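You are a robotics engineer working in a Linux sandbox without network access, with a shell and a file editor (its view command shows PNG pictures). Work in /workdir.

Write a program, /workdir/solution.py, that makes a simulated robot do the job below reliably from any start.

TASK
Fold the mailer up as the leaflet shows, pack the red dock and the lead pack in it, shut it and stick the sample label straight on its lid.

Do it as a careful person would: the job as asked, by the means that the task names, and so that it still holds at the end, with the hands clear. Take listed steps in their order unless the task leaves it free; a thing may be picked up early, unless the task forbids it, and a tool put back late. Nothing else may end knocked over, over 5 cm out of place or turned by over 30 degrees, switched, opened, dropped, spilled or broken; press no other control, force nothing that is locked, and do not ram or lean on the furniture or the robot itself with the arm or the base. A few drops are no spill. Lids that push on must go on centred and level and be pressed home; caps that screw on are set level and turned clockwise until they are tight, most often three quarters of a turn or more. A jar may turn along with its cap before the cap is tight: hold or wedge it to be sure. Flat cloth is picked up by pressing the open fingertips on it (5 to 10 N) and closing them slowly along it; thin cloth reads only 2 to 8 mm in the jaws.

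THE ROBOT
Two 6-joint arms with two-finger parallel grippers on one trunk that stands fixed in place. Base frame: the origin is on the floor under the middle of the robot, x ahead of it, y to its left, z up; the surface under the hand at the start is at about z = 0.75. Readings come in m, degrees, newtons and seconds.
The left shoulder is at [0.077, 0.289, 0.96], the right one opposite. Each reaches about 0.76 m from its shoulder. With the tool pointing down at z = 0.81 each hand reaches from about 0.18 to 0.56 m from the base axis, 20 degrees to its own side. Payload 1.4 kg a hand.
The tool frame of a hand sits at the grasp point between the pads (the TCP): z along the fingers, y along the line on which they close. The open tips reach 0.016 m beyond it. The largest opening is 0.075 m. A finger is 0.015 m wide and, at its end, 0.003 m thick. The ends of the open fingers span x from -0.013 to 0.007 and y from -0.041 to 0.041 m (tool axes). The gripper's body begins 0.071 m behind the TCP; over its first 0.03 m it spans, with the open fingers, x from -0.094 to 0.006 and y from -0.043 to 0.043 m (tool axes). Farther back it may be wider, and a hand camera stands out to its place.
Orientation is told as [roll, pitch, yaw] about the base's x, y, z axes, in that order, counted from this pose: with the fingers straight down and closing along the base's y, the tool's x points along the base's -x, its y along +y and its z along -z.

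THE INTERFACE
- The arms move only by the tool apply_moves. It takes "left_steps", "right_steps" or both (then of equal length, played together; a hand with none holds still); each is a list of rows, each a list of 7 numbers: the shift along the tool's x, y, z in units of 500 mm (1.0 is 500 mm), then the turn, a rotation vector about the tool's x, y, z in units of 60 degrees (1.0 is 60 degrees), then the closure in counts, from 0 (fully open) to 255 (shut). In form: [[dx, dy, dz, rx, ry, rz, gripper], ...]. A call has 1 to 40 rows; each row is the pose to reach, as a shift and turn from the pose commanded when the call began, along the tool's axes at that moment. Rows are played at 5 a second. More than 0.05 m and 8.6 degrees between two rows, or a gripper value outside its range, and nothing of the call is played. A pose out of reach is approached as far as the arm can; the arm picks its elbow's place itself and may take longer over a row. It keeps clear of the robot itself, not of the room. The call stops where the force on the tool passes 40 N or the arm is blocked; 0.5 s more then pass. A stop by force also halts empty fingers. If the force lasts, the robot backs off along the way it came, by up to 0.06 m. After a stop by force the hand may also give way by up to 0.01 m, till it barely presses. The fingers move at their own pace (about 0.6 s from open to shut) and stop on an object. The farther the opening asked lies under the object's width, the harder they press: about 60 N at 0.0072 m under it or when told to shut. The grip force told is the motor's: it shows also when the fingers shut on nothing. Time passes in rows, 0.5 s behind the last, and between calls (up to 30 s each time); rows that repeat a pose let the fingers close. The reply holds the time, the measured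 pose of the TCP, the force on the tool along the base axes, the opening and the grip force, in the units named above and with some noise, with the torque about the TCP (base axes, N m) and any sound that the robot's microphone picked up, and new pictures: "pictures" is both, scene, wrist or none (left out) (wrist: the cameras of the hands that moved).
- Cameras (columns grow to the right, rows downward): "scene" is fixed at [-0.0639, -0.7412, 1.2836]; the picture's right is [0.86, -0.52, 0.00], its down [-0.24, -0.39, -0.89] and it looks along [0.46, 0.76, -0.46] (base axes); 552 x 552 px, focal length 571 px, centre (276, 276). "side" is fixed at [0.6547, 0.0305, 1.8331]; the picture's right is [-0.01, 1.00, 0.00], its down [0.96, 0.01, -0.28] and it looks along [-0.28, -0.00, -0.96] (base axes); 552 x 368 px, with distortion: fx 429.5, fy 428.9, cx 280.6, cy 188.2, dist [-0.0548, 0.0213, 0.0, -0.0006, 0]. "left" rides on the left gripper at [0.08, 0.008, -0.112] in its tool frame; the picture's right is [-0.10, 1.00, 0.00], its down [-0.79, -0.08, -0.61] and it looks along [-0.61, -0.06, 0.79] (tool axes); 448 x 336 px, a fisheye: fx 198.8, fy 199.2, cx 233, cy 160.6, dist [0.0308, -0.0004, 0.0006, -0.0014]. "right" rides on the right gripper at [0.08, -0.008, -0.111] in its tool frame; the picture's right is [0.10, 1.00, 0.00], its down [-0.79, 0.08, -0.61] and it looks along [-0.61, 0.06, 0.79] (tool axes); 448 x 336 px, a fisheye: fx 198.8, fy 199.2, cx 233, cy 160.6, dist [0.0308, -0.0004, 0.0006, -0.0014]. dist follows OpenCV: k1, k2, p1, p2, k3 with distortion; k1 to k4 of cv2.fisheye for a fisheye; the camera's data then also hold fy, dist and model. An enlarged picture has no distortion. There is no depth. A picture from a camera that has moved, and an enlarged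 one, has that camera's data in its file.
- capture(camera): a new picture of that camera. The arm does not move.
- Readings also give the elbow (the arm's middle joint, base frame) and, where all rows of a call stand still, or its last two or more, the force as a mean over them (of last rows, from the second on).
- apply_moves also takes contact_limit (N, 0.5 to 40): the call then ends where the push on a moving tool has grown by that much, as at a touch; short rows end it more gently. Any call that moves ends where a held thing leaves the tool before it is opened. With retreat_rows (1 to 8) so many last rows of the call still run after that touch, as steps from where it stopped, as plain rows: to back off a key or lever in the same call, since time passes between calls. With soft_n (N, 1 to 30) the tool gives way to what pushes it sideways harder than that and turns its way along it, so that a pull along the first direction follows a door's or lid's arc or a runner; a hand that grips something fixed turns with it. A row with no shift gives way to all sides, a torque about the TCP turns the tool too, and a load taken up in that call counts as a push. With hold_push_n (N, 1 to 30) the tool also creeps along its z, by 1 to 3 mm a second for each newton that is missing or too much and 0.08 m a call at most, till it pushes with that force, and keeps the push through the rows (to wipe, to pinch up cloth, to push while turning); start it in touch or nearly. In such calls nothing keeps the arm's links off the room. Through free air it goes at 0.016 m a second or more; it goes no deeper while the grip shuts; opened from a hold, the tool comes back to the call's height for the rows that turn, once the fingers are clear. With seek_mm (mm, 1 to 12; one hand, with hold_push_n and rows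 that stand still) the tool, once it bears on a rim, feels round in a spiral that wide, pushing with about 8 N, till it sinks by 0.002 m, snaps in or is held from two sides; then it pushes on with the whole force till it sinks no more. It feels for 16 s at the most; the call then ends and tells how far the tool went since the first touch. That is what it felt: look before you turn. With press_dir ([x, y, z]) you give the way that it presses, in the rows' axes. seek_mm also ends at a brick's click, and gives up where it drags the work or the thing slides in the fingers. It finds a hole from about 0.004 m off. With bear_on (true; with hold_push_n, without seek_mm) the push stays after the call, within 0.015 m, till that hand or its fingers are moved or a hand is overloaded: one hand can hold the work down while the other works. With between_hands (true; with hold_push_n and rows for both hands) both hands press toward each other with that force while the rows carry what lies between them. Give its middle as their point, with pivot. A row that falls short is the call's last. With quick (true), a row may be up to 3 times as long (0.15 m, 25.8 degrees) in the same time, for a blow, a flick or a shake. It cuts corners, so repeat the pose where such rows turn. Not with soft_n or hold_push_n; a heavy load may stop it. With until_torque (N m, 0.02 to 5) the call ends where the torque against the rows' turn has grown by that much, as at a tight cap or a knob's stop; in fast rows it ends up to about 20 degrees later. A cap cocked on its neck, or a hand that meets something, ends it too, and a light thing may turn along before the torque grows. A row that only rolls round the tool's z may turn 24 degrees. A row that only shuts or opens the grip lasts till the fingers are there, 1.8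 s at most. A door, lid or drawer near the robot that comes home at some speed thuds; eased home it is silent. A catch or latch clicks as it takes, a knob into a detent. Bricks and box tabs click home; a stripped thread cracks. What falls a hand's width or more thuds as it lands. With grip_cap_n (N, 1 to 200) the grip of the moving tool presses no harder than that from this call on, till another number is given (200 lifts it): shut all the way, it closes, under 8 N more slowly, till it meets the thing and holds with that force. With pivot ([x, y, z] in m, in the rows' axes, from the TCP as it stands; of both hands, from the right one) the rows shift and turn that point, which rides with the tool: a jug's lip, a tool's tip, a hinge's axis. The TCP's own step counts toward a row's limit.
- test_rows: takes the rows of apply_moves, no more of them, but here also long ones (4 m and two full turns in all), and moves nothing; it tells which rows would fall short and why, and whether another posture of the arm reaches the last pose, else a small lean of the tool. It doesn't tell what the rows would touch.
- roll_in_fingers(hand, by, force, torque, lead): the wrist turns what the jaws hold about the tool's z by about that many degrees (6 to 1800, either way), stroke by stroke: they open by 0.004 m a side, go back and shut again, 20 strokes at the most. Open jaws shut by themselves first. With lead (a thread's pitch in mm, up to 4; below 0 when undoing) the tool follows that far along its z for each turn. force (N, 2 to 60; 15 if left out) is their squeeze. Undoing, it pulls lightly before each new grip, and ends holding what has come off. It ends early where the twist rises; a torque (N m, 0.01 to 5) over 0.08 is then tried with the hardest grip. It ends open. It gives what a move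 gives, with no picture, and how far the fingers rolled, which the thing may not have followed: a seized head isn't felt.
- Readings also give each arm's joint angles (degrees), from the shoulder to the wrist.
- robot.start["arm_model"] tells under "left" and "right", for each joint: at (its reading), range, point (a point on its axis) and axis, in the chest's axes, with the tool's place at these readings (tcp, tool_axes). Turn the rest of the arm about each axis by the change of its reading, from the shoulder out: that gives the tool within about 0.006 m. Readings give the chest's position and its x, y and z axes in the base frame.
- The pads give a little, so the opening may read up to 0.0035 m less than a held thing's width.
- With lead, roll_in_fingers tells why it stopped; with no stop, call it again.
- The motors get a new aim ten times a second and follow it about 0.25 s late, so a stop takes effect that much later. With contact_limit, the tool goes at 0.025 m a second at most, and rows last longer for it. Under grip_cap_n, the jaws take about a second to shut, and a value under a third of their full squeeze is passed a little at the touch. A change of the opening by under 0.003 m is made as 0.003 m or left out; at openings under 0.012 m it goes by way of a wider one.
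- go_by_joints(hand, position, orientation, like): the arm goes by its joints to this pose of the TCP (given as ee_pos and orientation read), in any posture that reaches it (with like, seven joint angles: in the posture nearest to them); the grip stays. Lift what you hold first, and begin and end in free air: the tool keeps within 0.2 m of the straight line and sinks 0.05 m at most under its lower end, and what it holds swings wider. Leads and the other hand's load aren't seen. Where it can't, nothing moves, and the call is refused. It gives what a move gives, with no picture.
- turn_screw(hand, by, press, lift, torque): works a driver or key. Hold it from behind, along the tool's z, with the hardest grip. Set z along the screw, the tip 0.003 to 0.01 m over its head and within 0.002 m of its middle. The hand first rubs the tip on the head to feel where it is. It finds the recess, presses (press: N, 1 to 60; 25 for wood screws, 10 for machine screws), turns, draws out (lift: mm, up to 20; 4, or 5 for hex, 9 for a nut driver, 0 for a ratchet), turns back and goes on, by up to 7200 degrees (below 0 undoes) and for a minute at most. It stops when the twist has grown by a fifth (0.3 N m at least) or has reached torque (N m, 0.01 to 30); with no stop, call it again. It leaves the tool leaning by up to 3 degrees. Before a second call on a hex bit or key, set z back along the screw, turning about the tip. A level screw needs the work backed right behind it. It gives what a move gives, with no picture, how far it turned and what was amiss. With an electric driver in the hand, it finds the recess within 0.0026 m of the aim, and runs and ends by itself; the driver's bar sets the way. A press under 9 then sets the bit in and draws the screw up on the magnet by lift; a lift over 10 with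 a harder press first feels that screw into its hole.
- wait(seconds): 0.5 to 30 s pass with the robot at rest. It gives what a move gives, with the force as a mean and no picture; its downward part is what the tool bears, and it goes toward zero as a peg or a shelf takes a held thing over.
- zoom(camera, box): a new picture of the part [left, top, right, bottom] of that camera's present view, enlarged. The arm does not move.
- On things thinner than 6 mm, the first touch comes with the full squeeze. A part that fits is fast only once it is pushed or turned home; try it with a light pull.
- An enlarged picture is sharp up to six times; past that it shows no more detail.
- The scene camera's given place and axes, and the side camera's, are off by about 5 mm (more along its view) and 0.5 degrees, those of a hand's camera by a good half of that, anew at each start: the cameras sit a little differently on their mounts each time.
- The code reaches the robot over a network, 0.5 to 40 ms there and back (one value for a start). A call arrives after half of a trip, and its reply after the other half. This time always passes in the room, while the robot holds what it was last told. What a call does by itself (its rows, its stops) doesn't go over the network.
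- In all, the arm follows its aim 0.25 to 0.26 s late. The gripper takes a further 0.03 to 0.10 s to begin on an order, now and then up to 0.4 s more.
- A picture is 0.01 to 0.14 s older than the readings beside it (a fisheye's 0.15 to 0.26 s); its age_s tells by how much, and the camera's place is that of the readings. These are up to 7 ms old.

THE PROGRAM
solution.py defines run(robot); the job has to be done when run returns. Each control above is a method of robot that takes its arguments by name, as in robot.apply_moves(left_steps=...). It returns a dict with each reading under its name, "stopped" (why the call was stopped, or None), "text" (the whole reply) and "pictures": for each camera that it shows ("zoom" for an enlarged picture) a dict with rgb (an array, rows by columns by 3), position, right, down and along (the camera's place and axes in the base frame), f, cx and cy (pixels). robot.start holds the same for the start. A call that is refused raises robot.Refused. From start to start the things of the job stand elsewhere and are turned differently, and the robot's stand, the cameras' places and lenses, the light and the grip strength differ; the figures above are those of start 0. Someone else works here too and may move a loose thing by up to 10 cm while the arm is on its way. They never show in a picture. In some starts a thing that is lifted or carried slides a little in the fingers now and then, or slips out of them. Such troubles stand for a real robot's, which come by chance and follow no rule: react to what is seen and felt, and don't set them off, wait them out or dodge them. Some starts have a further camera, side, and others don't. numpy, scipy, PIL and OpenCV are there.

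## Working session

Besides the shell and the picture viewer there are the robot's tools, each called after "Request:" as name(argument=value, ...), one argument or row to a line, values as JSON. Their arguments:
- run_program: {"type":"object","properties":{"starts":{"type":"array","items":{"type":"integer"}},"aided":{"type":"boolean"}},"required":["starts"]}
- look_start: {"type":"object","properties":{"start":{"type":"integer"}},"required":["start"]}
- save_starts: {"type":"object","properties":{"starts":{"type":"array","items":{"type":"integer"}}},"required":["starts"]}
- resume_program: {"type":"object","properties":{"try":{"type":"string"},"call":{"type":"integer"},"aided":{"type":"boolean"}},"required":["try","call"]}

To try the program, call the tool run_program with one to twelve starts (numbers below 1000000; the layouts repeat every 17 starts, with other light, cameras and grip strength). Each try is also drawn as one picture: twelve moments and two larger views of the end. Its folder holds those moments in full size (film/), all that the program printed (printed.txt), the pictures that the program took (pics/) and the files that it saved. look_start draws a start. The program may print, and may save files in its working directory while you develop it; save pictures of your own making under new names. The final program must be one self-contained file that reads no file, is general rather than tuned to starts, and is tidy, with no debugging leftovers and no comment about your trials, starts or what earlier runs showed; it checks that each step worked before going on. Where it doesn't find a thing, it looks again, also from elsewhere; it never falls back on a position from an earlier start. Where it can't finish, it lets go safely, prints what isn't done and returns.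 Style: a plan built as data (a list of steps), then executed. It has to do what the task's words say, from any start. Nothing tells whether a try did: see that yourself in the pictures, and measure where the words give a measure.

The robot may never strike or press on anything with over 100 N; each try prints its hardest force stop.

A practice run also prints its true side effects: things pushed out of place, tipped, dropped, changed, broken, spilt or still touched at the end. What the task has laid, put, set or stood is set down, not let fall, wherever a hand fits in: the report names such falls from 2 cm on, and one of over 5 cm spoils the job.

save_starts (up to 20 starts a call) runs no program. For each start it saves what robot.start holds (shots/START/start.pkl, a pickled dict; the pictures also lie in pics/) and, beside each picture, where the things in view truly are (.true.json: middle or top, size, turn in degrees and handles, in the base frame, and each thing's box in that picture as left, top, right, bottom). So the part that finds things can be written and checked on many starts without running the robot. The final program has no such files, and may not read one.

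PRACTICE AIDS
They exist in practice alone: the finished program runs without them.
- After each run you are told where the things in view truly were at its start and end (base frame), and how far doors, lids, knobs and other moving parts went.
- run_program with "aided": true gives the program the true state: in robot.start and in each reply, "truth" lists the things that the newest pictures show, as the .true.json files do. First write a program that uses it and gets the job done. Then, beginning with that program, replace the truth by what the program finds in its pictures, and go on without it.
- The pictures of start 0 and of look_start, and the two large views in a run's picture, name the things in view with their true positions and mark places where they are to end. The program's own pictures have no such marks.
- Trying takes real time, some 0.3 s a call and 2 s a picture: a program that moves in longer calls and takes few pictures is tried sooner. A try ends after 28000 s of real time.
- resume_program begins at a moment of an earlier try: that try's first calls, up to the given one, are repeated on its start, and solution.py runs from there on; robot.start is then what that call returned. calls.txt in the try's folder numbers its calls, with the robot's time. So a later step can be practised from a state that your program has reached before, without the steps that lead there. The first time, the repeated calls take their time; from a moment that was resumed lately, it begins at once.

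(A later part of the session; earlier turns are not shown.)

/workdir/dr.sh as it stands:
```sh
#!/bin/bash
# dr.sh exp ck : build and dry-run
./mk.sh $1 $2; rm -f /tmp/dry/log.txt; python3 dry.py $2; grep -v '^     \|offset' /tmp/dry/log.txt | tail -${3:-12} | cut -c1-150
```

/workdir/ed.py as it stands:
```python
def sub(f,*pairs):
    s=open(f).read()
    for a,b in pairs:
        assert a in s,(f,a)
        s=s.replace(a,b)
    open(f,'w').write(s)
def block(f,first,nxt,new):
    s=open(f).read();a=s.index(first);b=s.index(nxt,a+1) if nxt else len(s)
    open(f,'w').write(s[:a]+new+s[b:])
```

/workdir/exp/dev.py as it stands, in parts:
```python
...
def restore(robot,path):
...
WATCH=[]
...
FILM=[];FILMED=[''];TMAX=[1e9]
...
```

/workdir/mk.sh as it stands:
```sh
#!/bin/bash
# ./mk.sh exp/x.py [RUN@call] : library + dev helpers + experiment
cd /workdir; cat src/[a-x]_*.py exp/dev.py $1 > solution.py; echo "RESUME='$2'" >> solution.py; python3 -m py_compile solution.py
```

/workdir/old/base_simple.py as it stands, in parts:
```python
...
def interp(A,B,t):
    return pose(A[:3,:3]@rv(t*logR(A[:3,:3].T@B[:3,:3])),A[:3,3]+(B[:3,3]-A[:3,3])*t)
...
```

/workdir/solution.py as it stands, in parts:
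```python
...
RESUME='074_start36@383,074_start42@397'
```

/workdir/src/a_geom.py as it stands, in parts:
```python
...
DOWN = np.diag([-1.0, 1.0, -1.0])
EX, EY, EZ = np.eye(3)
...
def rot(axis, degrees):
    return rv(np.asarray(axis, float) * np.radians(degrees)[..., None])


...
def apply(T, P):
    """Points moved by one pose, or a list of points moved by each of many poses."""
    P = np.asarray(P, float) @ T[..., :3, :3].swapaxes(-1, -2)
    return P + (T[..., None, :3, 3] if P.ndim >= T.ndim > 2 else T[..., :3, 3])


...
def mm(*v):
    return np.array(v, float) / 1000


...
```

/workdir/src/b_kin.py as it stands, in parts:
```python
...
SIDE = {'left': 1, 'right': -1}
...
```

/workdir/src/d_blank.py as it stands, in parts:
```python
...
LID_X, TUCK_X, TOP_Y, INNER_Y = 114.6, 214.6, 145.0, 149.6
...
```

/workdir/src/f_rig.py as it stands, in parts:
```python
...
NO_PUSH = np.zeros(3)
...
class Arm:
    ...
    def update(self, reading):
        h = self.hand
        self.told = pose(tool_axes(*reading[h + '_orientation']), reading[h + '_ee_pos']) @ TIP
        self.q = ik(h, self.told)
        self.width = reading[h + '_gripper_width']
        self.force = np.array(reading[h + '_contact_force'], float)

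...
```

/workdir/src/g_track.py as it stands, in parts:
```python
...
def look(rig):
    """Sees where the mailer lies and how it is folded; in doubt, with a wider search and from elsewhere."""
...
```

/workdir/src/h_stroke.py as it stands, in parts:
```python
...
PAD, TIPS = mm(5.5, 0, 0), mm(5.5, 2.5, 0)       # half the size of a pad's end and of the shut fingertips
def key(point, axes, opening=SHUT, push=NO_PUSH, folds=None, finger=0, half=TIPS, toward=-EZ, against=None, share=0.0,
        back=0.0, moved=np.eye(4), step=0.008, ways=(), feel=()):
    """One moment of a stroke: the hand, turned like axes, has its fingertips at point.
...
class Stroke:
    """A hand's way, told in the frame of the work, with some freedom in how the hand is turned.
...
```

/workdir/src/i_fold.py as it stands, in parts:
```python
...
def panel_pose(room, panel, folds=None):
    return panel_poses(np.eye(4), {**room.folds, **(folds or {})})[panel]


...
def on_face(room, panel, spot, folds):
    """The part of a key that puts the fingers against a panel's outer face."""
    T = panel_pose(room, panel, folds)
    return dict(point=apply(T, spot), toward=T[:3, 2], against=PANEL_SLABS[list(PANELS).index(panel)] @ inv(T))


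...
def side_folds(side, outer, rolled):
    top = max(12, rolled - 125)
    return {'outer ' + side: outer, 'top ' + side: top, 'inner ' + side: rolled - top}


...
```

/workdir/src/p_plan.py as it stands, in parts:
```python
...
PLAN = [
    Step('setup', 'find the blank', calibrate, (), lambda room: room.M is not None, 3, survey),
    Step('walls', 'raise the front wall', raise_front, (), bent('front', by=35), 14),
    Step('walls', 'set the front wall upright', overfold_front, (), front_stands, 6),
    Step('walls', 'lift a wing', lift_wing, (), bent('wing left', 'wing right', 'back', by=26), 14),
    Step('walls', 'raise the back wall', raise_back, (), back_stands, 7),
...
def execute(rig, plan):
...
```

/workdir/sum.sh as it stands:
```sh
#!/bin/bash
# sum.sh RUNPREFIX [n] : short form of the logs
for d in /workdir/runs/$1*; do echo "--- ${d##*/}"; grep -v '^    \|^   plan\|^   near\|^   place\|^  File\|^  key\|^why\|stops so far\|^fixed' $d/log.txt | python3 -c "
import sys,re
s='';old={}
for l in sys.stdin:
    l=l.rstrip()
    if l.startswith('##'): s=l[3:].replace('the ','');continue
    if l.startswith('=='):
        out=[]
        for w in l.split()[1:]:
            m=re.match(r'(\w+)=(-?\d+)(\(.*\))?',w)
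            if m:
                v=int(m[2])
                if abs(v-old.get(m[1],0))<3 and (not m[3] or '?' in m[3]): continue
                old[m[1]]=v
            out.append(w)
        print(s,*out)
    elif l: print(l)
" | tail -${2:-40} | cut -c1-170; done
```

Request:
resume_program(
  try="074_start36",
  call=383,
  aided=true,
)

```text
start 36: the program ran to its end; ended at 767 s after 91 calls; force stops 1, the hardest at 42 N; side effects: none; picture: runs/075_start36/film.png
truly, at the start (base frame, m): mailer middle [0.443, -0.196, 0.751], turned -73.0 degrees; red dock middle [0.367, -0.479, 0.778], turned 34.0 degrees; mailer inside top [0.447, -0.195, 0.752], turned -73.0 degrees; lead pack middle [0.319, -0.399, 0.764], turned 28.0 degrees; sample label middle [0.545, 0.19, 0.825], turned -109.0 degrees; mailer left inner wall middle [0.391, -0.023, 0.751], turned to -0.0 degrees (shut 90.0, open 0.0); mailer left wall top middle [0.401, -0.055, 0.751], turned to -0.0 degrees (shut 90.0, open 0.0); mailer left front ear middle [0.336, -0.124, 0.751], turned to -0.0 degrees (shut 90.0, open 0.0); mailer left outer wall middle [0.411, -0.088, 0.751], turned to -0.0 degrees (shut 90.0, open 0.0); mailer right front ear middle [0.395, -0.316, 0.751], turned to -0.0 degrees (shut 90.0, open 0.0); sample tray middle [0.344, -0.44, 0.756], turned 31.0 degrees; mailer front wall middle [0.364, -0.22, 0.751], turned to 0.0 degrees (shut 90.0, open 0.0); mailer left back ear middle [0.492, -0.076, 0.751], turned to 0.0 degrees (shut 90.0, open 0.0); mailer right outer wall middle [0.476, -0.305, 0.751], turned to -0.0 degrees (shut 90.0, open 0.0); mailer right wall top middle [0.486, -0.337, 0.751], turned to -0.0 degrees (shut 90.0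, open 0.0); mailer right inner wall middle [0.496, -0.369, 0.751], turned to -0.0 degrees (shut 90.0, open 0.0)
truly, at the end (base frame, m): mailer middle [0.399, 0.003, 0.751], turned -84.0 degrees; red dock middle [0.367, -0.479, 0.778], turned 34.0 degrees; mailer inside top [0.403, 0.003, 0.752], turned -84.0 degrees; lead pack middle [0.319, -0.399, 0.764], turned 28.0 degrees; sample label middle [0.545, 0.19, 0.825], turned -109.0 degrees; mailer right inner wall middle [0.41, -0.095, 0.829], turned to 20.8 degrees (shut 90.0, open 0.0); mailer right wall top middle [0.412, -0.117, 0.803], turned to 59.1 degrees (shut 90.0, open 0.0); mailer left wall top middle [0.391, 0.081, 0.815], turned to 90.2 degrees (shut 90.0, open 0.0); mailer left lid wing middle [0.482, 0.109, 0.844], turned to 1.2 degrees (shut 90.0, open 0.0); mailer right outer wall middle [0.41, -0.098, 0.776], turned to 51.3 degrees (shut 90.0, open 0.0); mailer right lid wing middle [0.495, -0.08, 0.855], turned to 34.0 degrees (shut 90.0, open 0.0); mailer left outer wall middle [0.39, 0.083, 0.783], turned to 89.6 degrees (shut 90.0, open 0.0); mailer right front ear middle [0.379, -0.078, 0.781], turned to 89.9 degrees (shut 90.0, open 0.0); mailer left inner wall middle [0.391, 0.078, 0.784], turned to 89.2 degrees (shut 90.0, open 0.0); mailer left front ear middle [0.363, 0.078, 0.781], turned to 89.5 degrees (shut 90.0, open 0.0); mailer left back ear middle [0.42, 0.084, 0.782], turned to 89.4 degrees (shut 90.0, open 0.0)
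truly, parts that move: mailer left inner wall turns from 90 (shut) to 0 (open) degrees: -0 at the start, -0.3 to 128.3 on the way, 89.2 at the end; mailer left wall top turns from 90 (shut) to 0 (open) degrees: -0 at the start, -0.6 to 91.4 on the way, 90.2 at the end; mailer left front ear turns from 90 (shut) to 0 (open) degrees: -0 at the start, -17.4 to 151.6 on the way, 89.5 at the end; mailer left outer wall turns from 90 (shut) to 0 (open) degrees: -0 at the start, -0 to 90.5 on the way, 89.6 at the end; mailer right front ear turns from 90 (shut) to 0 (open) degrees: -0 at the start, -17.4 to 151.6 on the way, 89.9 at the end; mailer front wall turns from 90 (shut) to 0 (open) degrees: 0 at the start, 0 to 145.7 on the way, 90.8 at the end; mailer left back ear turns from 90 (shut) to 0 (open) degrees: 0 at the start, -25.3 to 143.1 on the way, 89.4 at the end; mailer right outer wall turns from 90 (shut) to 0 (open) degrees: -0 at the start, -0 to 90.5 on the way, 51.3 at the end
```

Request:
resume_program(
  try="074_start42",
  call=397,
  aided=true,
)

```text
start 42: the program ran to its end; ended at 822 s after 83 calls; force stops 1, the hardest at 42 N; side effects: none; picture: runs/076_start42/film.png
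truly, at the start (base frame, m): mailer middle [0.282, -0.112, 0.751], turned -110.0 degrees; red dock middle [0.356, -0.444, 0.778], turned 68.0 degrees; mailer inside top [0.285, -0.113, 0.752], turned -110.0 degrees; lead pack middle [0.272, -0.404, 0.764], turned 62.0 degrees; sample label middle [0.439, 0.224, 0.825], turned -112.0 degrees; sample tray middle [0.315, -0.424, 0.756], turned 65.0 degrees; mailer left front ear middle [0.239, 0.011, 0.751], turned to -0.0 degrees (shut 90.0, open 0.0); mailer left outer wall middle [0.32, -0.005, 0.751], turned to -0.0 degrees (shut 90.0, open 0.0); mailer front wall middle [0.204, -0.084, 0.751], turned to 0.0 degrees (shut 90.0, open 0.0); mailer left wall top middle [0.331, 0.027, 0.751], turned to -0.0 degrees (shut 90.0, open 0.0); mailer left inner wall middle [0.342, 0.059, 0.751], turned to -0.0 degrees (shut 90.0, open 0.0); mailer left back ear middle [0.392, -0.044, 0.751], turned to 0.0 degrees (shut 90.0, open 0.0); mailer right inner wall middle [0.221, -0.282, 0.751], turned to -0.0 degrees (shut 90.0, open 0.0); mailer back wall middle [0.36, -0.14, 0.751], turned to -0.0 degrees (shut 90.0, open 0.0); mailer right wall top middle [0.232, -0.25, 0.751], turned to -0.0 degrees (shut 90.0, open 0.0); mailer right back ear middle [0.324, -0.234, 0.751], turned to 0.0 degrees (shut 90.0, open 0.0)
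truly, at the end (base frame, m): mailer middle [0.395, 0.003, 0.751], turned -88.0 degrees; red dock middle [0.356, -0.444, 0.778], turned 68.0 degrees; mailer inside top [0.399, 0.003, 0.752], turned -88.0 degrees; lead pack middle [0.272, -0.404, 0.764], turned 62.0 degrees; sample label middle [0.439, 0.224, 0.825], turned -112.0 degrees; mailer right wall top middle [0.4, -0.117, 0.804], turned to 55.4 degrees (shut 90.0, open 0.0); mailer right inner wall middle [0.399, -0.086, 0.815], turned to 56.5 degrees (shut 90.0, open 0.0); mailer left wall top middle [0.392, 0.082, 0.815], turned to 94.2 degrees (shut 90.0, open 0.0); mailer right lid wing middle [0.486, -0.085, 0.855], turned to 37.1 degrees (shut 90.0, open 0.0); mailer left lid wing middle [0.486, 0.103, 0.843], turned to 0.0 degrees (shut 90.0, open 0.0); mailer right outer wall middle [0.399, -0.098, 0.776], turned to 51.7 degrees (shut 90.0, open 0.0); mailer left outer wall middle [0.392, 0.084, 0.783], turned to 89.6 degrees (shut 90.0, open 0.0); mailer left inner wall middle [0.393, 0.079, 0.783], turned to 85.1 degrees (shut 90.0, open 0.0); mailer left front ear middle [0.364, 0.08, 0.781], turned to 89.5 degrees (shut 90.0, open 0.0); mailer right front ear middle [0.37, -0.077, 0.781], turned to 89.1 degrees (shut 90.0, open 0.0); mailer left back ear middle [0.422, 0.083, 0.782], turned to 89.4 degrees (shut 90.0, open 0.0)
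truly, parts that move: mailer left front ear turns from 90 (shut) to 0 (open) degrees: -0 at the start, -22.1 to 147.5 on the way, 89.5 at the end; mailer left outer wall turns from 90 (shut) to 0 (open) degrees: -0 at the start, -0 to 90.6 on the way, 89.6 at the end; mailer front wall turns from 90 (shut) to 0 (open) degrees: 0 at the start, 0 to 147.3 on the way, 90.9 at the end; mailer left wall top turns from 90 (shut) to 0 (open) degrees: -0 at the start, -0.1 to 96.1 on the way, 94.2 at the end; mailer left inner wall turns from 90 (shut) to 0 (open) degrees: -0 at the start, -0 to 136.3 on the way, 85.1 at the end; mailer left back ear turns from 90 (shut) to 0 (open) degrees: 0 at the start, -27.7 to 147.8 on the way, 89.4 at the end; mailer right inner wall turns from 90 (shut) to 0 (open) degrees: -0 at the start, -0 to 102.5 on the way, 56.5 at the end; mailer back wall turns from 90 (shut) to 0 (open) degrees: -0 at the start, -0 to 150.3 on the way, 88.4 at the end
```

```bash
cd /workdir; ./sum.sh 075; ./sum.sh 076; grep -h "^     [0-9]" runs/075*/log.txt runs/076*/log.txt | cut -c1-90 | head -70
```

```text
--- 075_start36
roll in right wall @393 t652 q0.79/1 back=90 BEL=90 BER=86 front=90 FEL=90 FER=88 IL=90 IR=15 lid=-54 OL=90 TL=90 WR=33 M 402 1 6
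   ! 411 stopped in row 2 (right hand): the force on the tool passed its limit at 42 N (the readings are from after the stop); the commanded pose is now the measured one
TROUBLE a move fell short: stopped in row 2 (right hand): the force on the tool passed its limit at 42 N (the readings are from after the stop); the commanded pose is now
roll in right wall @421 t691 q0.72/1 BER=79(90?) FER=91 IR=64(40) OR=51 TR=35(57) M 401 2 5
TROUBLE the right hand lost its way
roll in right wall @437 t715 q0.73/1 IR=45(18) TR=34(58) M 402 2 6
TROUBLE the right hand lost its way
roll in right wall @456 t743 q0.72/1 IR=49(21) TR=33(59) M 402 2 6
TROUBLE the right hand lost its way
roll in right wall @474 t767 q0.72/1 FER=79(90) IR=49(21) TR=34(59) M 402 2 6
Traceback (most recent call last):
<run_path>.Trouble: could not roll in the right wall
--- 076_start42
TIPPED 0.62
 @417 t712 q0.69/1 back=90 BEL=90 BER=87 front=90 FEL=90 FER=90 IL=90(85) IR=75(53) lid=-56 OL=90 OR=52 TL=90(94) TR=35(57) WR=39 M 338 -140 16
roll in right wall @427 t741 q0.75/1 BER=86(89) FER=83(89) IL=90(85) IR=70(53) TL=90(94) TR=41(56) WR=36 M 384 -8 1
   ! 438 stopped in row 2 (right hand): the held thing left the tool; the commanded pose is now the measured one
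roll in right wall @450 t776 q0.71/1 BER=81(89?) FER=81(90) IL=90(85) IR=108(101) OR=89 TL=90(94) TR=35(75) M 385 -7 1
TROUBLE the right hand lost its way
roll in right wall @464 t797 q0.75/1 FER=89 IL=90(85) IR=75(58) OR=52 TL=90(94) TR=35(54) M 384 -7 1
TROUBLE the right hand lost its way
roll in right wall @480 t822 q0.73/1 IL=90(85) IR=77(56) TL=90(94) TR=35(55) M 384 -7 1
Traceback (most recent call last):
<run_path>.Trouble: could not roll in the right wall
     6 @387 [-1.  9. -3.] [] -99 [] 91/88 w 2 0
     7 @388 [-3.  4. -3.] [] -99 [] 91/88 w 2 0
     4 @397 [ 0. -1.  2.] [0. 0.] 12/15/40 [4, 12, 58] 91/88 w 0 0
     5 @398 [-1. -2.  1.] [-0.4  0.5] 40/11/32 [24, 12, 60] 91/88 w 0 0
     6 @399 [-1.  3.  2.] [-0.9  0.9] 66/8/26 [48, 12, 65] 91/88 w 0 0
     7 @400 [0. 2. 2.] [-0.4  1.1] 90/8/26 [67, 12, 70] 91/88 w 55 55
     8 @401 [ 1. 10.  3.] [-0.3  1.3] 90/28/41 [79, 12, 74] 91/88 w 57 58
     9 @402 [-1.  0.  1.] [1.1 1.4] 90/48/40 [85, 12, 81] 91/88 w 53 54
     10 @403 [-1. -2.  2.] [1.7] 90/62/40 [87, 12, 92] 91/88 w 43 44
     11 @404 [ 1.  2. -1.] [2.1] 90/82/41 [90, 12, 110] 91/88 w 32 32
     12 @405 [ 0.  1. -0.] [1.8] 90/103/45 [90, 17, 125] 91/88 w 24 24
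     13 @406 [ 3. -0. -6.] [1.8] 90/103/60 [90, 35, 125] 91/88 w 16 17
     14 @407 [  4.  -5. -13.] [0.7] 90/99/65 [90, 49, 125] 91/88 w 15 11
     15 @408 [  1.  -8. -18.] [] 90/98/66 [90, 90, 90] 91/88 w 15 12
     16 @409 [  2.  -8. -22.] [] 90/98/67 [90, 90, 90] 91/88 w 15 12
     17 @410 [  5.  -7. -18.] [] 90/97/68 [90, 90, 90] 91/88 w 15 12
     2 @425 [6. 3. 2.] [0. 0.] 50/57/40 [51, 12, 81] 91/88 w 38 38
     3 @426 [-2. -6. -2.] [0.4 0.3] 57/60/40 [70, 12, 81] 91/88 w 38 37
     4 @427 [ 1.  4. -4.] [0.4] 71/72/37 [88, 12, 81] 91/88 w 44 44
     5 @428 [  4.   7. -18.] [-0.4] 74/103/-3 [90, 12, 110] 91/88 w 31 32
     6 @429 [  9.   7. -24.] [-4.] 75/102/-2 [90, 17, 125] 91/88 w 24 24
     2 @443 [6. 3. 3.] [0. 0.] 51/58/18 [51, 12, 62] 91/88 w 36 36
     3 @444 [-1. -4. -2.] [0.3 0.5] 65/63/18 [70, 12, 62] 91/88 w 36 36
     4 @445 [ 1. -4. -5.] [0.5] 85/78/18 [88, 12, 78] 91/88 w 45 44
     5 @446 [  4.  -2. -22.] [-0.5] 90/102/18 [90, 12, 110] 91/88 w 32 32
     6 @447 [  7. -19.   2.] [-4.8] 89/101/52 [90, 17, 125] 91/88 w 23 24
     7 @448 [ 10. -25.  -0.] [-4.4] 89/101/52 [90, 35, 125] 91/88 w 17 17
     2 @462 [4. 2. 2.] [0. 0.] 51/59/21 [51, 12, 66] 91/88 w 36 36
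     3 @463 [-0. -3.  1.] [0.2 0.4] 67/64/21 [70, 12, 66] 91/88 w 36 36
     4 @464 [ 2. -2. -5.] [1.] 86/69/21 [88, 12, 78] 91/88 w 42 44
     5 @465 [  5.  -1. -22.] [0.] 90/96/21 [90, 12, 110] 91/88 w 32 32
     6 @466 [ 10.  -0. -26.] [-4.3] 90/102/21 [90, 17, 125] 91/88 w 24 24
     2 @405 [-2. -1. -8.] [] -99 [] 91/88 w 0 0
     3 @407 [ 5. -2. -6.] [] -99 [] 91/88 w 0 0
     4 @409 [ 2. -2. -0.] [] -99 [] 91/88 w 0 0
     5 @411 [ 2. -1. -0.] [] -99 [] 91/88 w 0 0
     6 @421 [2. 1. 1.] [] -99 [] 91/88 w 2 0
     7 @422 [2. 1. 1.] [] -99 [] 91/88 w 2 0
     2 @432 [6. 1. 2.] [0. 0.] 50/57/53 [51, 12, 94] 91/88 w 38 38
     3 @433 [-2. -4. -2.] [0.1 0.4] 65/57/47 [70, 12, 94] 91/88 w 35 36
     4 @434 [2. 1. 2.] [0.4] 85/58/53 [88, 12, 94] 91/88 w 41 41
     5 @435 [5. 3. 3.] [0.8] 90/68/63 [90, 12, 110] 91/88 w 31 32
     6 @436 [5. 3. 2.] [1.3] 89/77/73 [90, 17, 125] 91/88 w 25 24
     7 @437 [7. 2. 0.] [1.5] 90/86/82 [90, 35, 125] 91/88 w 16 17
     8 @439 [ 1. -3. -2.] [1.6] 90/74/100 [90, 49, 125] 91/88 w 12 11
     9 @440 [-1. -5. -4.] [] 90/75/100 [90, 90, 90] 91/88 w 12 12
     10 @441 [-2. -5. -1.] [] 90/75/100 [90, 90, 90] 91/88 w 12 12
     11 @442 [ 1. -5.  3.] [] 90/75/100 [90, 90, 90] 91/88 w 12 12
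     12 @443 [ 5. -3.  7.] [] 90/75/100 [90, 90, 90] 91/88 w 12 12
     2 @454 [12.  7. -6.] [0.] 90/73/102 [89, 12, 125] 91/88 w 30 31
     3 @455 [ 13.  13. -12.] [-1.] 90/73/102 [89, 12, 125] 91/88 w 23 24
     4 @456 [ 16.  22. -19.] [-3.2] 90/74/102 [88, 12, 125] 91/88 w 27 27
     2 @468 [6. 2. 4.] [0. 0.] 51/56/58 [52, 12, 93] 91/88 w 38 38
     3 @469 [-2. -3. -3.] [-0.   0.7] 63/56/57 [70, 12, 93] 91/88 w 35 36
     4 @470 [  0.  -4. -10.] [0.2] 90/55/57 [88, 12, 93] 91/88 w 41 41
     5 @471 [  4.   1. -18.] [-1.7] 90/55/57 [90, 12, 110] 91/88 w 31 32
     6 @472 [ -9.   0. -26.] [-4.9] 90/55/57 [90, 17, 125] 91/88 w 24 24
```

```bash
cd /workdir && cp src/i_fold.py /tmp/i_fold_old.py && cat > /tmp/e.py <<'E'
from ed import *
block('src/i_fold.py','# Rolling a side in','def roll_side','''# Lifting a side: the outer wall's angle, both upper creases', the hand's lean outward, the opening (mm), and the push inward and upward.
LIFTING = [(4, 60, 32, 0, 0.9, 1.6), (26, 56, 32, 0, 0.6, 1.2), (50, 54, 34, 30, 0.4, 0.8), (72, 54, 38, 64, 0.3, 0.2), (86, 60, 40, 64, 0.6, -0.8)]
# Rolling it in: both upper creases, the outer fingertip's height, the hand's lean outward and toward the robot, the opening, and the push.
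ROLLING = [(73, 50, 32, 23, 58, 1.5, -1.6), (91, 49, 20, 24, 52, 1.8, -2), (112, 43, 10, 27, 46, 1.8, -2.2),
           (137, 30, 5, 31, 36, 1.6, -2.4), (157, 17, 0, 35, 26, 1.2, -2.4), (180, 16, 0, 36, 2, 1.2, -2)]
PALM = mm(5, 0, -76)


def rolling(arm, room, side):
    """One finger gets under the kinked side flap and lifts it. The other one then keeps the outer wall up while the jaws roll the flap in.

    They squeeze the inner wall against the ears, where the slot is, and the palm presses the tab home."""
    s, inner = SIDE[side], 'inner ' + side
    outer, rolled, inward = room.folds['outer ' + side], room.folds['top ' + side] + room.folds[inner], -s * EY
    home = dict.fromkeys(side_folds(side, 90, 180), 90.0)

    def axes(outward, backward):
        return rot(-s * EX, outward) @ rot(-EY, backward) @ DOWN

    def lifting(a, b, outward, opening, push, lift):
        folds = side_folds(side, a, max(b, rolled + 8))
        return key(axes=axes(outward, 23), opening=opening / 1000, finger=-s, half=PAD, folds=folds, push=push * inward + lift * EZ,
                   ways=[inward, EZ], share=1 - a / 90, **on_face(room, inner, mm(0, s * (INNER_Y + 44), 0), folds))

    def backing(a, b, height, outward, backward, opening, push, lift, **more):
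        folds, x = side_folds(side, a, b), np.interp(backward, [23, 38], [0, 18])
        return key(axes=axes(outward, backward), opening=opening / 1000, finger=s, half=PAD, folds=folds, push=push * inward + lift * EZ,
                   ways=[inward, EZ][int(a > 86):], **on_face(room, 'outer ' + side, mm(x, s * (SIDE_Y + height), 0), folds), **more)

    def astride(y, z, opening, out=0.0, down=0.0, **more):
        push = np.r_[-out * inward - down * EZ, np.cross(axes(0, 38) @ PALM, -down * EZ)]
        return key(mm(18, s * y, z), axes(0, 38), opening, push, home, -s, NO_PUSH, **more)
    if outer > 30 and rolled > 60:
        parts = [[backing(outer - 8, rolled, 48, 44, 23, 75, 0, 0, back=back) for back in (0.05, 0.01)], [],
                 [backing(a, rolled, 50, 44, 23, 75, push, 0) for a, push in ((56, 0.5), (72, 1.5), (90, 2.5)) if a > outer - 8]]
    else:
        edge = apply(panel_pose(room, inner), mm(0, s * 213, 0))
        low = dict(axes=axes(30, 23), point=edge - min(edge[2], 0.019) * EZ, share=1)
        before, down = dict(low, point=low['point'] - 0.012 * inward), (-1.5 if edge[2] < 0.018 else 0.0) * EZ
        parts = [[key(back=0.06, **before), key(back=0.012, step=0.012, **before)],
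                 [key(push=down, step=0.005, **before), key(push=down + inward, **dict(low, point=low['point'] + 0.018 * inward))],
                 [lifting(*row) for row in LIFTING if row[0] > outer]]
    parts[2] += [backing(90, *row) for row in ROLLING]
    parts[2] += [astride(76, z, 0.012, out, down, step=0.002) for z, out, down in [(15, 2.5, 0), (10, 3.5, 4), (9, 3.5, 14), (9, 3.5, 24)]]
    parts.append([astride(*row, step=0.012) for row in [(72, 14, 0.013), (66, 22, 0.026), (66, 90, 0.026)]])
    return Stroke(arm, room.M, parts, ((), [15 * EY, 3 * EX, 10 * EZ]), ('bench', 'front ear ' + side, 'back ear ' + side, *home), (), 0.11)


''')
E
PYTHONPATH=. python3 /tmp/e.py; grep -n "INNER_Y" src/d_blank.py | head -2; sed -n '/^def panel_poses/,/^def /p' src/d_blank.py
```

```text
5:LID_X, TUCK_X, TOP_Y, INNER_Y = 114.6, 214.6, 145.0, 149.6
32:        cut['top ' + name] = side('outer ' + name, TOP_Y, [(-48.5, TOP_Y), (-48.3, INNER_Y), (48.3, INNER_Y), (48.5, TOP_Y)])
def panel_poses(M, folds):
    """Where each panel is, as a move of its place in the flat blank."""
    poses = {}
    for name, (parent, at, axis, _) in PANELS.items():
        poses[name] = M @ folds.get(name, np.eye(4)) if parent is None else poses[parent] @ turn_about(at, axis, folds.get(name, 0.0))
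    return poses


def blank_mask(step, reach):
```

```bash
cd /workdir && sed -i 's/s \* (SIDE_Y + height)/s * (TOP_Y - 64 + height)/' src/i_fold.py && cat > exp/m1.py <<'E'
def main(robot):
    rig=restore(robot,RESUME)[0];room=rig.room
    WATCH[:]=['front','back'];FILM[:]=['scene'];FILMED[:]=['xx'];TMAX[0]=1500
    room.tried['roll in the right wall']=3
    execute(rig,[s for s in PLAN if s.stage=='walls'])
E
./dr.sh exp/m1.py 075_start36@393; ./dr.sh exp/m1.py 075_start36@437; ./mk.sh exp/m1.py 075_start36@393,075_start36@437,076_start42@427,076_start42@450
```

```text
dry ok, t=29 
## roll in the right wall
   plan right 2 0.55 [0. 0. 0.] 0.66 [-0.5  0.6  0.3 -0.5 -1.5]
   place 0.9 0.9 0.0 [ 0.41  -0.008] 1
   ! 409 heard: click
   ! 410 heard: click
== @416 t29 q0.00/0 back=89 BEL=90 BER=90 front=89 FEL=90 FER=90 IL=90 IR=90 lid=-54 OL=90 OR=90 TL=90 TR=90 WR=33 M 402 1 6
dry ok, t=2 
  key 7 room 0.6 ball15@[52. 68. 90.] strain 0.0  other 0.5
TROUBLE there is no room for both hands
== @442 t2 q0.00/0 back=90 BEL=90 BER=79 front=90 FEL=90 FER=89 IL=90 IR=45 lid=-54 OL=90 OR=51 TL=90 TR=34 WR=33 M 402 2 6
Traceback (most recent call last):
  File "solution.py", line 2632, in run
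    try: main(robot)
  File "solution.py", line 2650, in main
    execute(rig,[s for s in PLAN if s.stage=='walls'])
  File "solution.py", line 2507, in execute
    raise Trouble('could not ' + step.name)
sol.Trouble: could not roll in the right wall
```

```bash
cd /workdir && head -24 /tmp/dry/log.txt | cut -c1-130
```

```text
## roll in the right wall
   plan right 3 1.31 [0. 0. 0.] 0.56 [-0.4  0.9  0.9 -1.2 -1. ]
   place 34.3 0.9 1.31 [0.378 0.001] 0
why right [0. 0. 0.]
  key 1 room 1.3 ball23@[  -3. -127.   41.] strain 0.0  other 0.0
  key 9 room 0.0  strain 0.0  other 0.5
why left [-0.4  0.9  0.9 -1.2 -1. ]
  key 1 room 0.2  strain 0.0  other 0.5
  key 2 room 0.6 ball15@[52. 68. 90.] strain 0.0  other 0.5
  key 3 room 0.6 ball15@[52. 68. 90.] strain 0.0  other 0.5
  key 4 room 0.6 ball15@[52. 68. 90.] strain 0.0  other 0.5
  key 5 room 0.6 ball15@[52. 68. 90.] strain 0.0  other 0.5
  key 6 room 0.6 ball15@[52. 68. 90.] strain 0.0  other 0.5
  key 7 room 0.6 ball15@[52. 68. 90.] strain 0.0  other 0.5
TROUBLE there is no room for both hands
== @442 t2 q0.00/0 back=90 BEL=90 BER=79 front=90 FEL=90 FER=89 IL=90 IR=45 lid=-54 OL=90 OR=51 TL=90 TR=34 WR=33 M 402 2 6
Traceback (most recent call last):
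  File "solution.py", line 2632, in run
    try: main(robot)
  File "solution.py", line 2650, in main
    execute(rig,[s for s in PLAN if s.stage=='walls'])
  File "solution.py", line 2507, in execute
    raise Trouble('could not ' + step.name)
sol.Trouble: could not roll in the right wall
```

```bash
cd /workdir && python3 - <<'E'
from ed import *
sub('src/i_fold.py',("[[backing(outer - 8, rolled, 48, 44, 23, 75, 0, 0, back=back) for back","[[dict(backing(outer - 8, rolled, 48, 44, 23, 75, 0, 0), back=back, folds={}) for back"),
("opening, push, lift, **more):\n        folds, x","opening, push, lift):\n        folds, x"),("0), folds), **more)\n\n    def astride","0), folds))\n\n    def astride"))
E
./dr.sh exp/m1.py 075_start36@437; cat > exp/m1.py <<'E'
def main(robot):
    rig=restore(robot,RESUME)[0];room=rig.room
    WATCH[:]=['front','back'];FILM[:]=['scene'];FILMED[:]=['xx'];TMAX[0]=1500
    if room.worked:
        room.folds.update(zip(room.worked,(50,30,72)));look(rig)
    room.tried['roll in the right wall']=2
    execute(rig,[s for s in PLAN if s.stage=='walls'])
E
./mk.sh exp/m1.py 074_start36@383,074_start42@397
```

```text
dry ok, t=2 
  key 7 room 0.6 ball15@[52. 68. 90.] strain 0.0  other 0.5
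TROUBLE there is no room for both hands
== @442 t2 q0.00/0 back=90 BEL=90 BER=79 front=90 FEL=90 FER=89 IL=90 IR=45 lid=-54 OL=90 OR=51 TL=90 TR=34 WR=33 M 402 2 6
Traceback (most recent call last):
  File "solution.py", line 2632, in run
    try: main(robot)
  File "solution.py", line 2650, in main
    execute(rig,[s for s in PLAN if s.stage=='walls'])
  File "solution.py", line 2507, in execute
    raise Trouble('could not ' + step.name)
sol.Trouble: could not roll in the right wall
```

Request:
resume_program(
  try="074_start36",
  call=383,
  aided=true,
)

```text
start 36: the program ran to its end; ended at 693 s after 36 calls; force stops 0; side effects: none; picture: runs/077_start36/film.png
truly, at the start (base frame, m): mailer middle [0.443, -0.196, 0.751], turned -73.0 degrees; red dock middle [0.367, -0.479, 0.778], turned 34.0 degrees; mailer inside top [0.447, -0.195, 0.752], turned -73.0 degrees; lead pack middle [0.319, -0.399, 0.764], turned 28.0 degrees; sample label middle [0.545, 0.19, 0.825], turned -109.0 degrees; mailer left inner wall middle [0.391, -0.023, 0.751], turned to -0.0 degrees (shut 90.0, open 0.0); mailer left wall top middle [0.401, -0.055, 0.751], turned to -0.0 degrees (shut 90.0, open 0.0); mailer left front ear middle [0.336, -0.124, 0.751], turned to -0.0 degrees (shut 90.0, open 0.0); mailer left outer wall middle [0.411, -0.088, 0.751], turned to -0.0 degrees (shut 90.0, open 0.0); mailer right front ear middle [0.395, -0.316, 0.751], turned to -0.0 degrees (shut 90.0, open 0.0); sample tray middle [0.344, -0.44, 0.756], turned 31.0 degrees; mailer front wall middle [0.364, -0.22, 0.751], turned to 0.0 degrees (shut 90.0, open 0.0); mailer left back ear middle [0.492, -0.076, 0.751], turned to 0.0 degrees (shut 90.0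, open 0.0); mailer right outer wall middle [0.476, -0.305, 0.751], turned to -0.0 degrees (shut 90.0, open 0.0); mailer right wall top middle [0.486, -0.337, 0.751], turned to -0.0 degrees (shut 90.0, open 0.0); mailer right inner wall middle [0.496, -0.369, 0.751], turned to -0.0 degrees (shut 90.0, open 0.0)
truly, at the end (base frame, m): mailer middle [0.397, 0.001, 0.751], turned -84.0 degrees; red dock middle [0.367, -0.479, 0.778], turned 34.0 degrees; mailer inside top [0.401, 0.002, 0.752], turned -84.0 degrees; lead pack middle [0.319, -0.399, 0.764], turned 28.0 degrees; sample label middle [0.545, 0.19, 0.825], turned -109.0 degrees; mailer right wall top middle [0.405, -0.077, 0.815], turned to 89.8 degrees (shut 90.0, open 0.0); mailer left wall top middle [0.389, 0.08, 0.815], turned to 90.3 degrees (shut 90.0, open 0.0); mailer left lid wing middle [0.481, 0.107, 0.843], turned to 0.8 degrees (shut 90.0, open 0.0); mailer right lid wing middle [0.493, -0.082, 0.854], turned to 34.2 degrees (shut 90.0, open 0.0); mailer right outer wall middle [0.406, -0.079, 0.783], turned to 89.6 degrees (shut 90.0, open 0.0); mailer right front ear middle [0.377, -0.08, 0.781], turned to 89.5 degrees (shut 90.0, open 0.0); mailer right inner wall middle [0.405, -0.074, 0.784], turned to 89.5 degrees (shut 90.0, open 0.0); mailer left outer wall middle [0.389, 0.082, 0.783], turned to 89.6 degrees (shut 90.0, open 0.0); mailer left inner wall middle [0.39, 0.077, 0.784], turned to 89.0 degrees (shut 90.0, open 0.0); mailer left back ear middle [0.418, 0.082, 0.782], turned to 89.4 degrees (shut 90.0, open 0.0); mailer right back ear middle [0.434, -0.074, 0.782], turned to 89.4 degrees (shut 90.0, open 0.0)
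truly, parts that move: mailer left inner wall turns from 90 (shut) to 0 (open) degrees: -0 at the start, -0 to 89 on the way, 89 at the end; mailer left wall top turns from 90 (shut) to 0 (open) degrees: -0 at the start, -0 to 90.3 on the way, 90.3 at the end; mailer left front ear turns from 90 (shut) to 0 (open) degrees: -0 at the start, -0 to -0 on the way, -0 at the end; mailer left outer wall turns from 90 (shut) to 0 (open) degrees: -0 at the start, -0 to 89.6 on the way, 89.6 at the end; mailer right front ear turns from 90 (shut) to 0 (open) degrees: -0 at the start, -0 to 90 on the way, 89.5 at the end; mailer front wall turns from 90 (shut) to 0 (open) degrees: 0 at the start, 0 to 91.2 on the way, 90.9 at the end; mailer left back ear turns from 90 (shut) to 0 (open) degrees: 0 at the start, 0 to 89.4 on the way, 89.4 at the end; mailer right outer wall turns from 90 (shut) to 0 (open) degrees: -0 at the start, -0 to 90.5 on the way, 89.6 at the end
```

Request:
resume_program(
  try="074_start42",
  call=397,
  aided=true,
)

```text
start 42: the program ran to its end; ended at 812 s after 72 calls; force stops 0; side effects: none; picture: runs/078_start42/film.png
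truly, at the start (base frame, m): mailer middle [0.282, -0.112, 0.751], turned -110.0 degrees; red dock middle [0.356, -0.444, 0.778], turned 68.0 degrees; mailer inside top [0.285, -0.113, 0.752], turned -110.0 degrees; lead pack middle [0.272, -0.404, 0.764], turned 62.0 degrees; sample label middle [0.439, 0.224, 0.825], turned -112.0 degrees; sample tray middle [0.315, -0.424, 0.756], turned 65.0 degrees; mailer left front ear middle [0.239, 0.011, 0.751], turned to -0.0 degrees (shut 90.0, open 0.0); mailer left outer wall middle [0.32, -0.005, 0.751], turned to -0.0 degrees (shut 90.0, open 0.0); mailer front wall middle [0.204, -0.084, 0.751], turned to 0.0 degrees (shut 90.0, open 0.0); mailer left wall top middle [0.331, 0.027, 0.751], turned to -0.0 degrees (shut 90.0, open 0.0); mailer left inner wall middle [0.342, 0.059, 0.751], turned to -0.0 degrees (shut 90.0, open 0.0); mailer left back ear middle [0.392, -0.044, 0.751], turned to 0.0 degrees (shut 90.0, open 0.0); mailer right inner wall middle [0.221, -0.282, 0.751], turned to -0.0 degrees (shut 90.0, open 0.0); mailer back wall middle [0.36, -0.14, 0.751], turned to -0.0 degrees (shut 90.0, open 0.0); mailer right wall top middle [0.232, -0.25, 0.751], turned to -0.0 degrees (shut 90.0, open 0.0); mailer right back ear middle [0.324, -0.234, 0.751], turned to 0.0 degrees (shut 90.0, open 0.0)
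truly, at the end (base frame, m): mailer middle [0.397, 0.003, 0.751], turned -87.0 degrees; red dock middle [0.356, -0.444, 0.778], turned 68.0 degrees; mailer inside top [0.401, 0.003, 0.752], turned -87.0 degrees; lead pack middle [0.272, -0.404, 0.764], turned 62.0 degrees; sample label middle [0.439, 0.224, 0.825], turned -112.0 degrees; mailer left wall top middle [0.393, 0.081, 0.815], turned to 94.3 degrees (shut 90.0, open 0.0); mailer right wall top middle [0.402, -0.076, 0.816], turned to 73.3 degrees (shut 90.0, open 0.0); mailer left outer wall middle [0.392, 0.084, 0.783], turned to 89.6 degrees (shut 90.0, open 0.0); mailer left lid wing middle [0.49, 0.105, 0.838], turned to 0.0 degrees (shut 90.0, open 0.0); mailer left inner wall middle [0.393, 0.079, 0.783], turned to 85.0 degrees (shut 90.0, open 0.0); mailer right outer wall middle [0.402, -0.078, 0.783], turned to 89.7 degrees (shut 90.0, open 0.0); mailer right lid wing middle [0.494, -0.083, 0.85], turned to 37.1 degrees (shut 90.0, open 0.0); mailer right inner wall middle [0.401, -0.072, 0.785], turned to 104.9 degrees (shut 90.0, open 0.0); mailer left back ear middle [0.422, 0.083, 0.782], turned to 89.4 degrees (shut 90.0, open 0.0); label feeder middle [0.479, 0.207, 0.787], turned -112.0 degrees; mailer front wall middle [0.347, 0.0, 0.783], turned to 90.8 degrees (shut 90.0, open 0.0)
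truly, parts that move: mailer left front ear turns from 90 (shut) to 0 (open) degrees: -0 at the start, -0 to 89.4 on the way, 89.4 at the end; mailer left outer wall turns from 90 (shut) to 0 (open) degrees: -0 at the start, -0 to 89.6 on the way, 89.6 at the end; mailer front wall turns from 90 (shut) to 0 (open) degrees: 0 at the start, 0 to 90.9 on the way, 90.8 at the end; mailer left wall top turns from 90 (shut) to 0 (open) degrees: -0 at the start, -0 to 94.4 on the way, 94.3 at the end; mailer left inner wall turns from 90 (shut) to 0 (open) degrees: -0 at the start, -0 to 85 on the way, 85 at the end; mailer left back ear turns from 90 (shut) to 0 (open) degrees: 0 at the start, 0 to 89.4 on the way, 89.4 at the end; mailer right inner wall turns from 90 (shut) to 0 (open) degrees: -0 at the start, -0 to 108.5 on the way, 104.9 at the end; mailer back wall turns from 90 (shut) to 0 (open) degrees: -0 at the start, -0 to 88.1 on the way, 88.1 at the end
```

```bash
cd /workdir; ./sum.sh 077; ./sum.sh 078; grep -h "^     [0-9]" runs/077*/log.txt runs/078*/log.txt | grep -v -- -99| cut -c1-90 | head -50
```

```text
--- 077_start36
roll in right wall @394 t653 q0.76/1 back=90 BEL=90 BER=87 front=90 FEL=90 FER=89 IL=90 IR=15 lid=-54 OL=90 TL=90 WR=33 M 401 1 5
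   ! 411 heard: click
roll in right wall @419 t692 q0.77/1 BER=90 IR=90 OR=90 TR=90 M 401 1 6
--- 078_start42
TIPPED 0.63
 @414 t713 q0.67/1 back=90 BEL=90 BER=84(89) front=90 FEL=90 FER=89 IL=90(85) IR=78(53) lid=-58 OL=90 OR=55(51) TL=90(94) TR=31(56) WR=38 M 322 -145 14
roll in right wall @424 t739 q0.73/1 BER=81(89) IL=90(85) IR=73(53) OR=51 TL=90(94) TR=36(56) M 384 -9 0
roll in right wall @447 t776 q0.72/1 BER=81(89) FER=79(90) IL=90(85) IR=133(103) OR=89 TL=90(94) TR=37(74) tuck=-3 M 386 -8 1
roll in right wall @469 t812 q0.73/1 BER=84(89?) FER=80(90) IL=90(85) IR=143(105) lid=-61 TL=90(94) TR=28(73) M 387 -7 2
Traceback (most recent call last):
<run_path>.Trouble: could not roll in the right wall
     4 @398 [-2. -1. -1.] [0. 0.] 8/15/38 [4, 12, 48] 91/88 w 0 0
     5 @399 [1. 1. 2.] [-0.1 -0.2] 30/12/32 [26, 12, 44] 91/88 w 0 0
     6 @400 [1. 2. 2.] [-0.   0.2] 56/11/30 [50, 12, 42] 91/88 w 30 30
     7 @401 [-0.  0. -1.] [0.1 0.7] 80/10/27 [72, 12, 42] 91/88 w 64 64
     8 @402 [-0.  1.  2.] [0.3 0.3] 90/16/36 [86, 12, 48] 91/88 w 64 64
     9 @403 [ 0. -2.  0.] [0.6] 90/27/49 [90, 12, 61] 91/88 w 58 58
     10 @404 [ 1. -2.  2.] [0.7] 90/29/68 [90, 12, 79] 91/88 w 51 52
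     11 @405 [ 2. -2.  2.] [1.1] 90/28/90 [90, 12, 100] 91/88 w 45 46
     12 @406 [ 3. -1.  0.] [1.6] 90/26/115 [90, 12, 125] 91/88 w 34 36
     13 @407 [ 3. -3.  4.] [1.6] 90/24/135 [90, 32, 125] 91/88 w 26 26
     14 @408 [ 3. -5.  4.] [2.4] 90/53/126 [90, 55, 125] 91/88 w 6 2
     15 @409 [ 4. -1.  5.] [] 90/52/127 [90, 90, 90] 91/88 w 12 12
     16 @410 [ 5. -0.  1.] [] 90/54/125 [90, 90, 90] 91/88 w 12 12
     17 @411 [ 6. -0.  5.] [] 90/91/89 [90, 90, 90] 91/88 w 12 12
     18 @412 [12.  2. 11.] [] 90/91/89 [90, 90, 90] 91/89 w 12 12
     2 @428 [ 3. -1.  0.] [0. 0.] 58/56/53 [56, 12, 97] 91/88 w 75 75
     3 @429 [ 4. -1.  1.] [-0.4  0.2] 74/56/53 [72, 12, 97] 91/88 w 75 75
     4 @430 [ 4. -0.  0.] [0.7] 90/56/53 [90, 12, 97] 91/88 w 75 75
     5 @431 [ 2. -1.  0.] [0.8] 90/56/53 [90, 12, 61] 91/88 w 58 58
     6 @432 [ 2. -0.  3.] [0.8] 90/56/53 [90, 12, 79] 91/88 w 51 52
     7 @433 [ 4. -1.  2.] [1.3] 90/59/55 [90, 12, 100] 91/88 w 46 46
     8 @434 [3. 0. 0.] [1.7] 89/72/68 [90, 12, 125] 91/88 w 37 36
     9 @435 [ 3. -1. -0.] [1.8] 90/82/79 [90, 32, 125] 91/88 w 24 26
     10 @436 [ 3. -3. -1.] [1.7] 90/73/108 [90, 55, 125] 91/88 w 6 2
     11 @437 [ 1. -2. -1.] [] 90/74/102 [90, 90, 90] 91/88 w 12 12
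     12 @438 [ 0. -1.  1.] [] 90/74/102 [90, 90, 90] 91/88 w 12 12
     13 @439 [ 3. -1.  5.] [] 90/74/102 [90, 90, 90] 91/88 w 12 12
     14 @440 [7. 0. 9.] [] 90/74/102 [90, 90, 90] 91/88 w 12 12
     2 @452 [ 7. -1.  1.] [0.] 90/72/104 [90, 45, 125] 91/88 w 75 75
     3 @453 [ 4. -1.  2.] [0.2] 90/58/65 [90, 12, 61] 91/88 w 58 58
     4 @454 [ 5. -1.  3.] [0.5] 90/57/60 [90, 12, 79] 91/88 w 51 52
     5 @455 [ 5. -1.  3.] [1.1] 90/57/60 [90, 12, 100] 91/88 w 45 46
     6 @456 [ 5. -0.  1.] [1.6] 90/70/72 [90, 12, 125] 91/88 w 34 36
     7 @457 [ 3. -2.  1.] [1.7] 90/79/82 [90, 32, 125] 91/88 w 25 26
     8 @458 [ 2. -4. -1.] [1.8] 90/72/108 [90, 55, 125] 91/88 w 6 2
     9 @459 [ 1. -3. -0.] [] 90/74/103 [90, 90, 90] 91/88 w 12 12
     10 @460 [ 1. -3.  1.] [] 90/74/103 [90, 90, 90] 91/88 w 12 12
     11 @461 [ 4. -1.  7.] [] 90/74/105 [90, 90, 90] 91/88 w 12 12
     12 @462 [ 8.  0. 10.] [] 90/74/105 [90, 90, 90] 91/88 w 12 12
```

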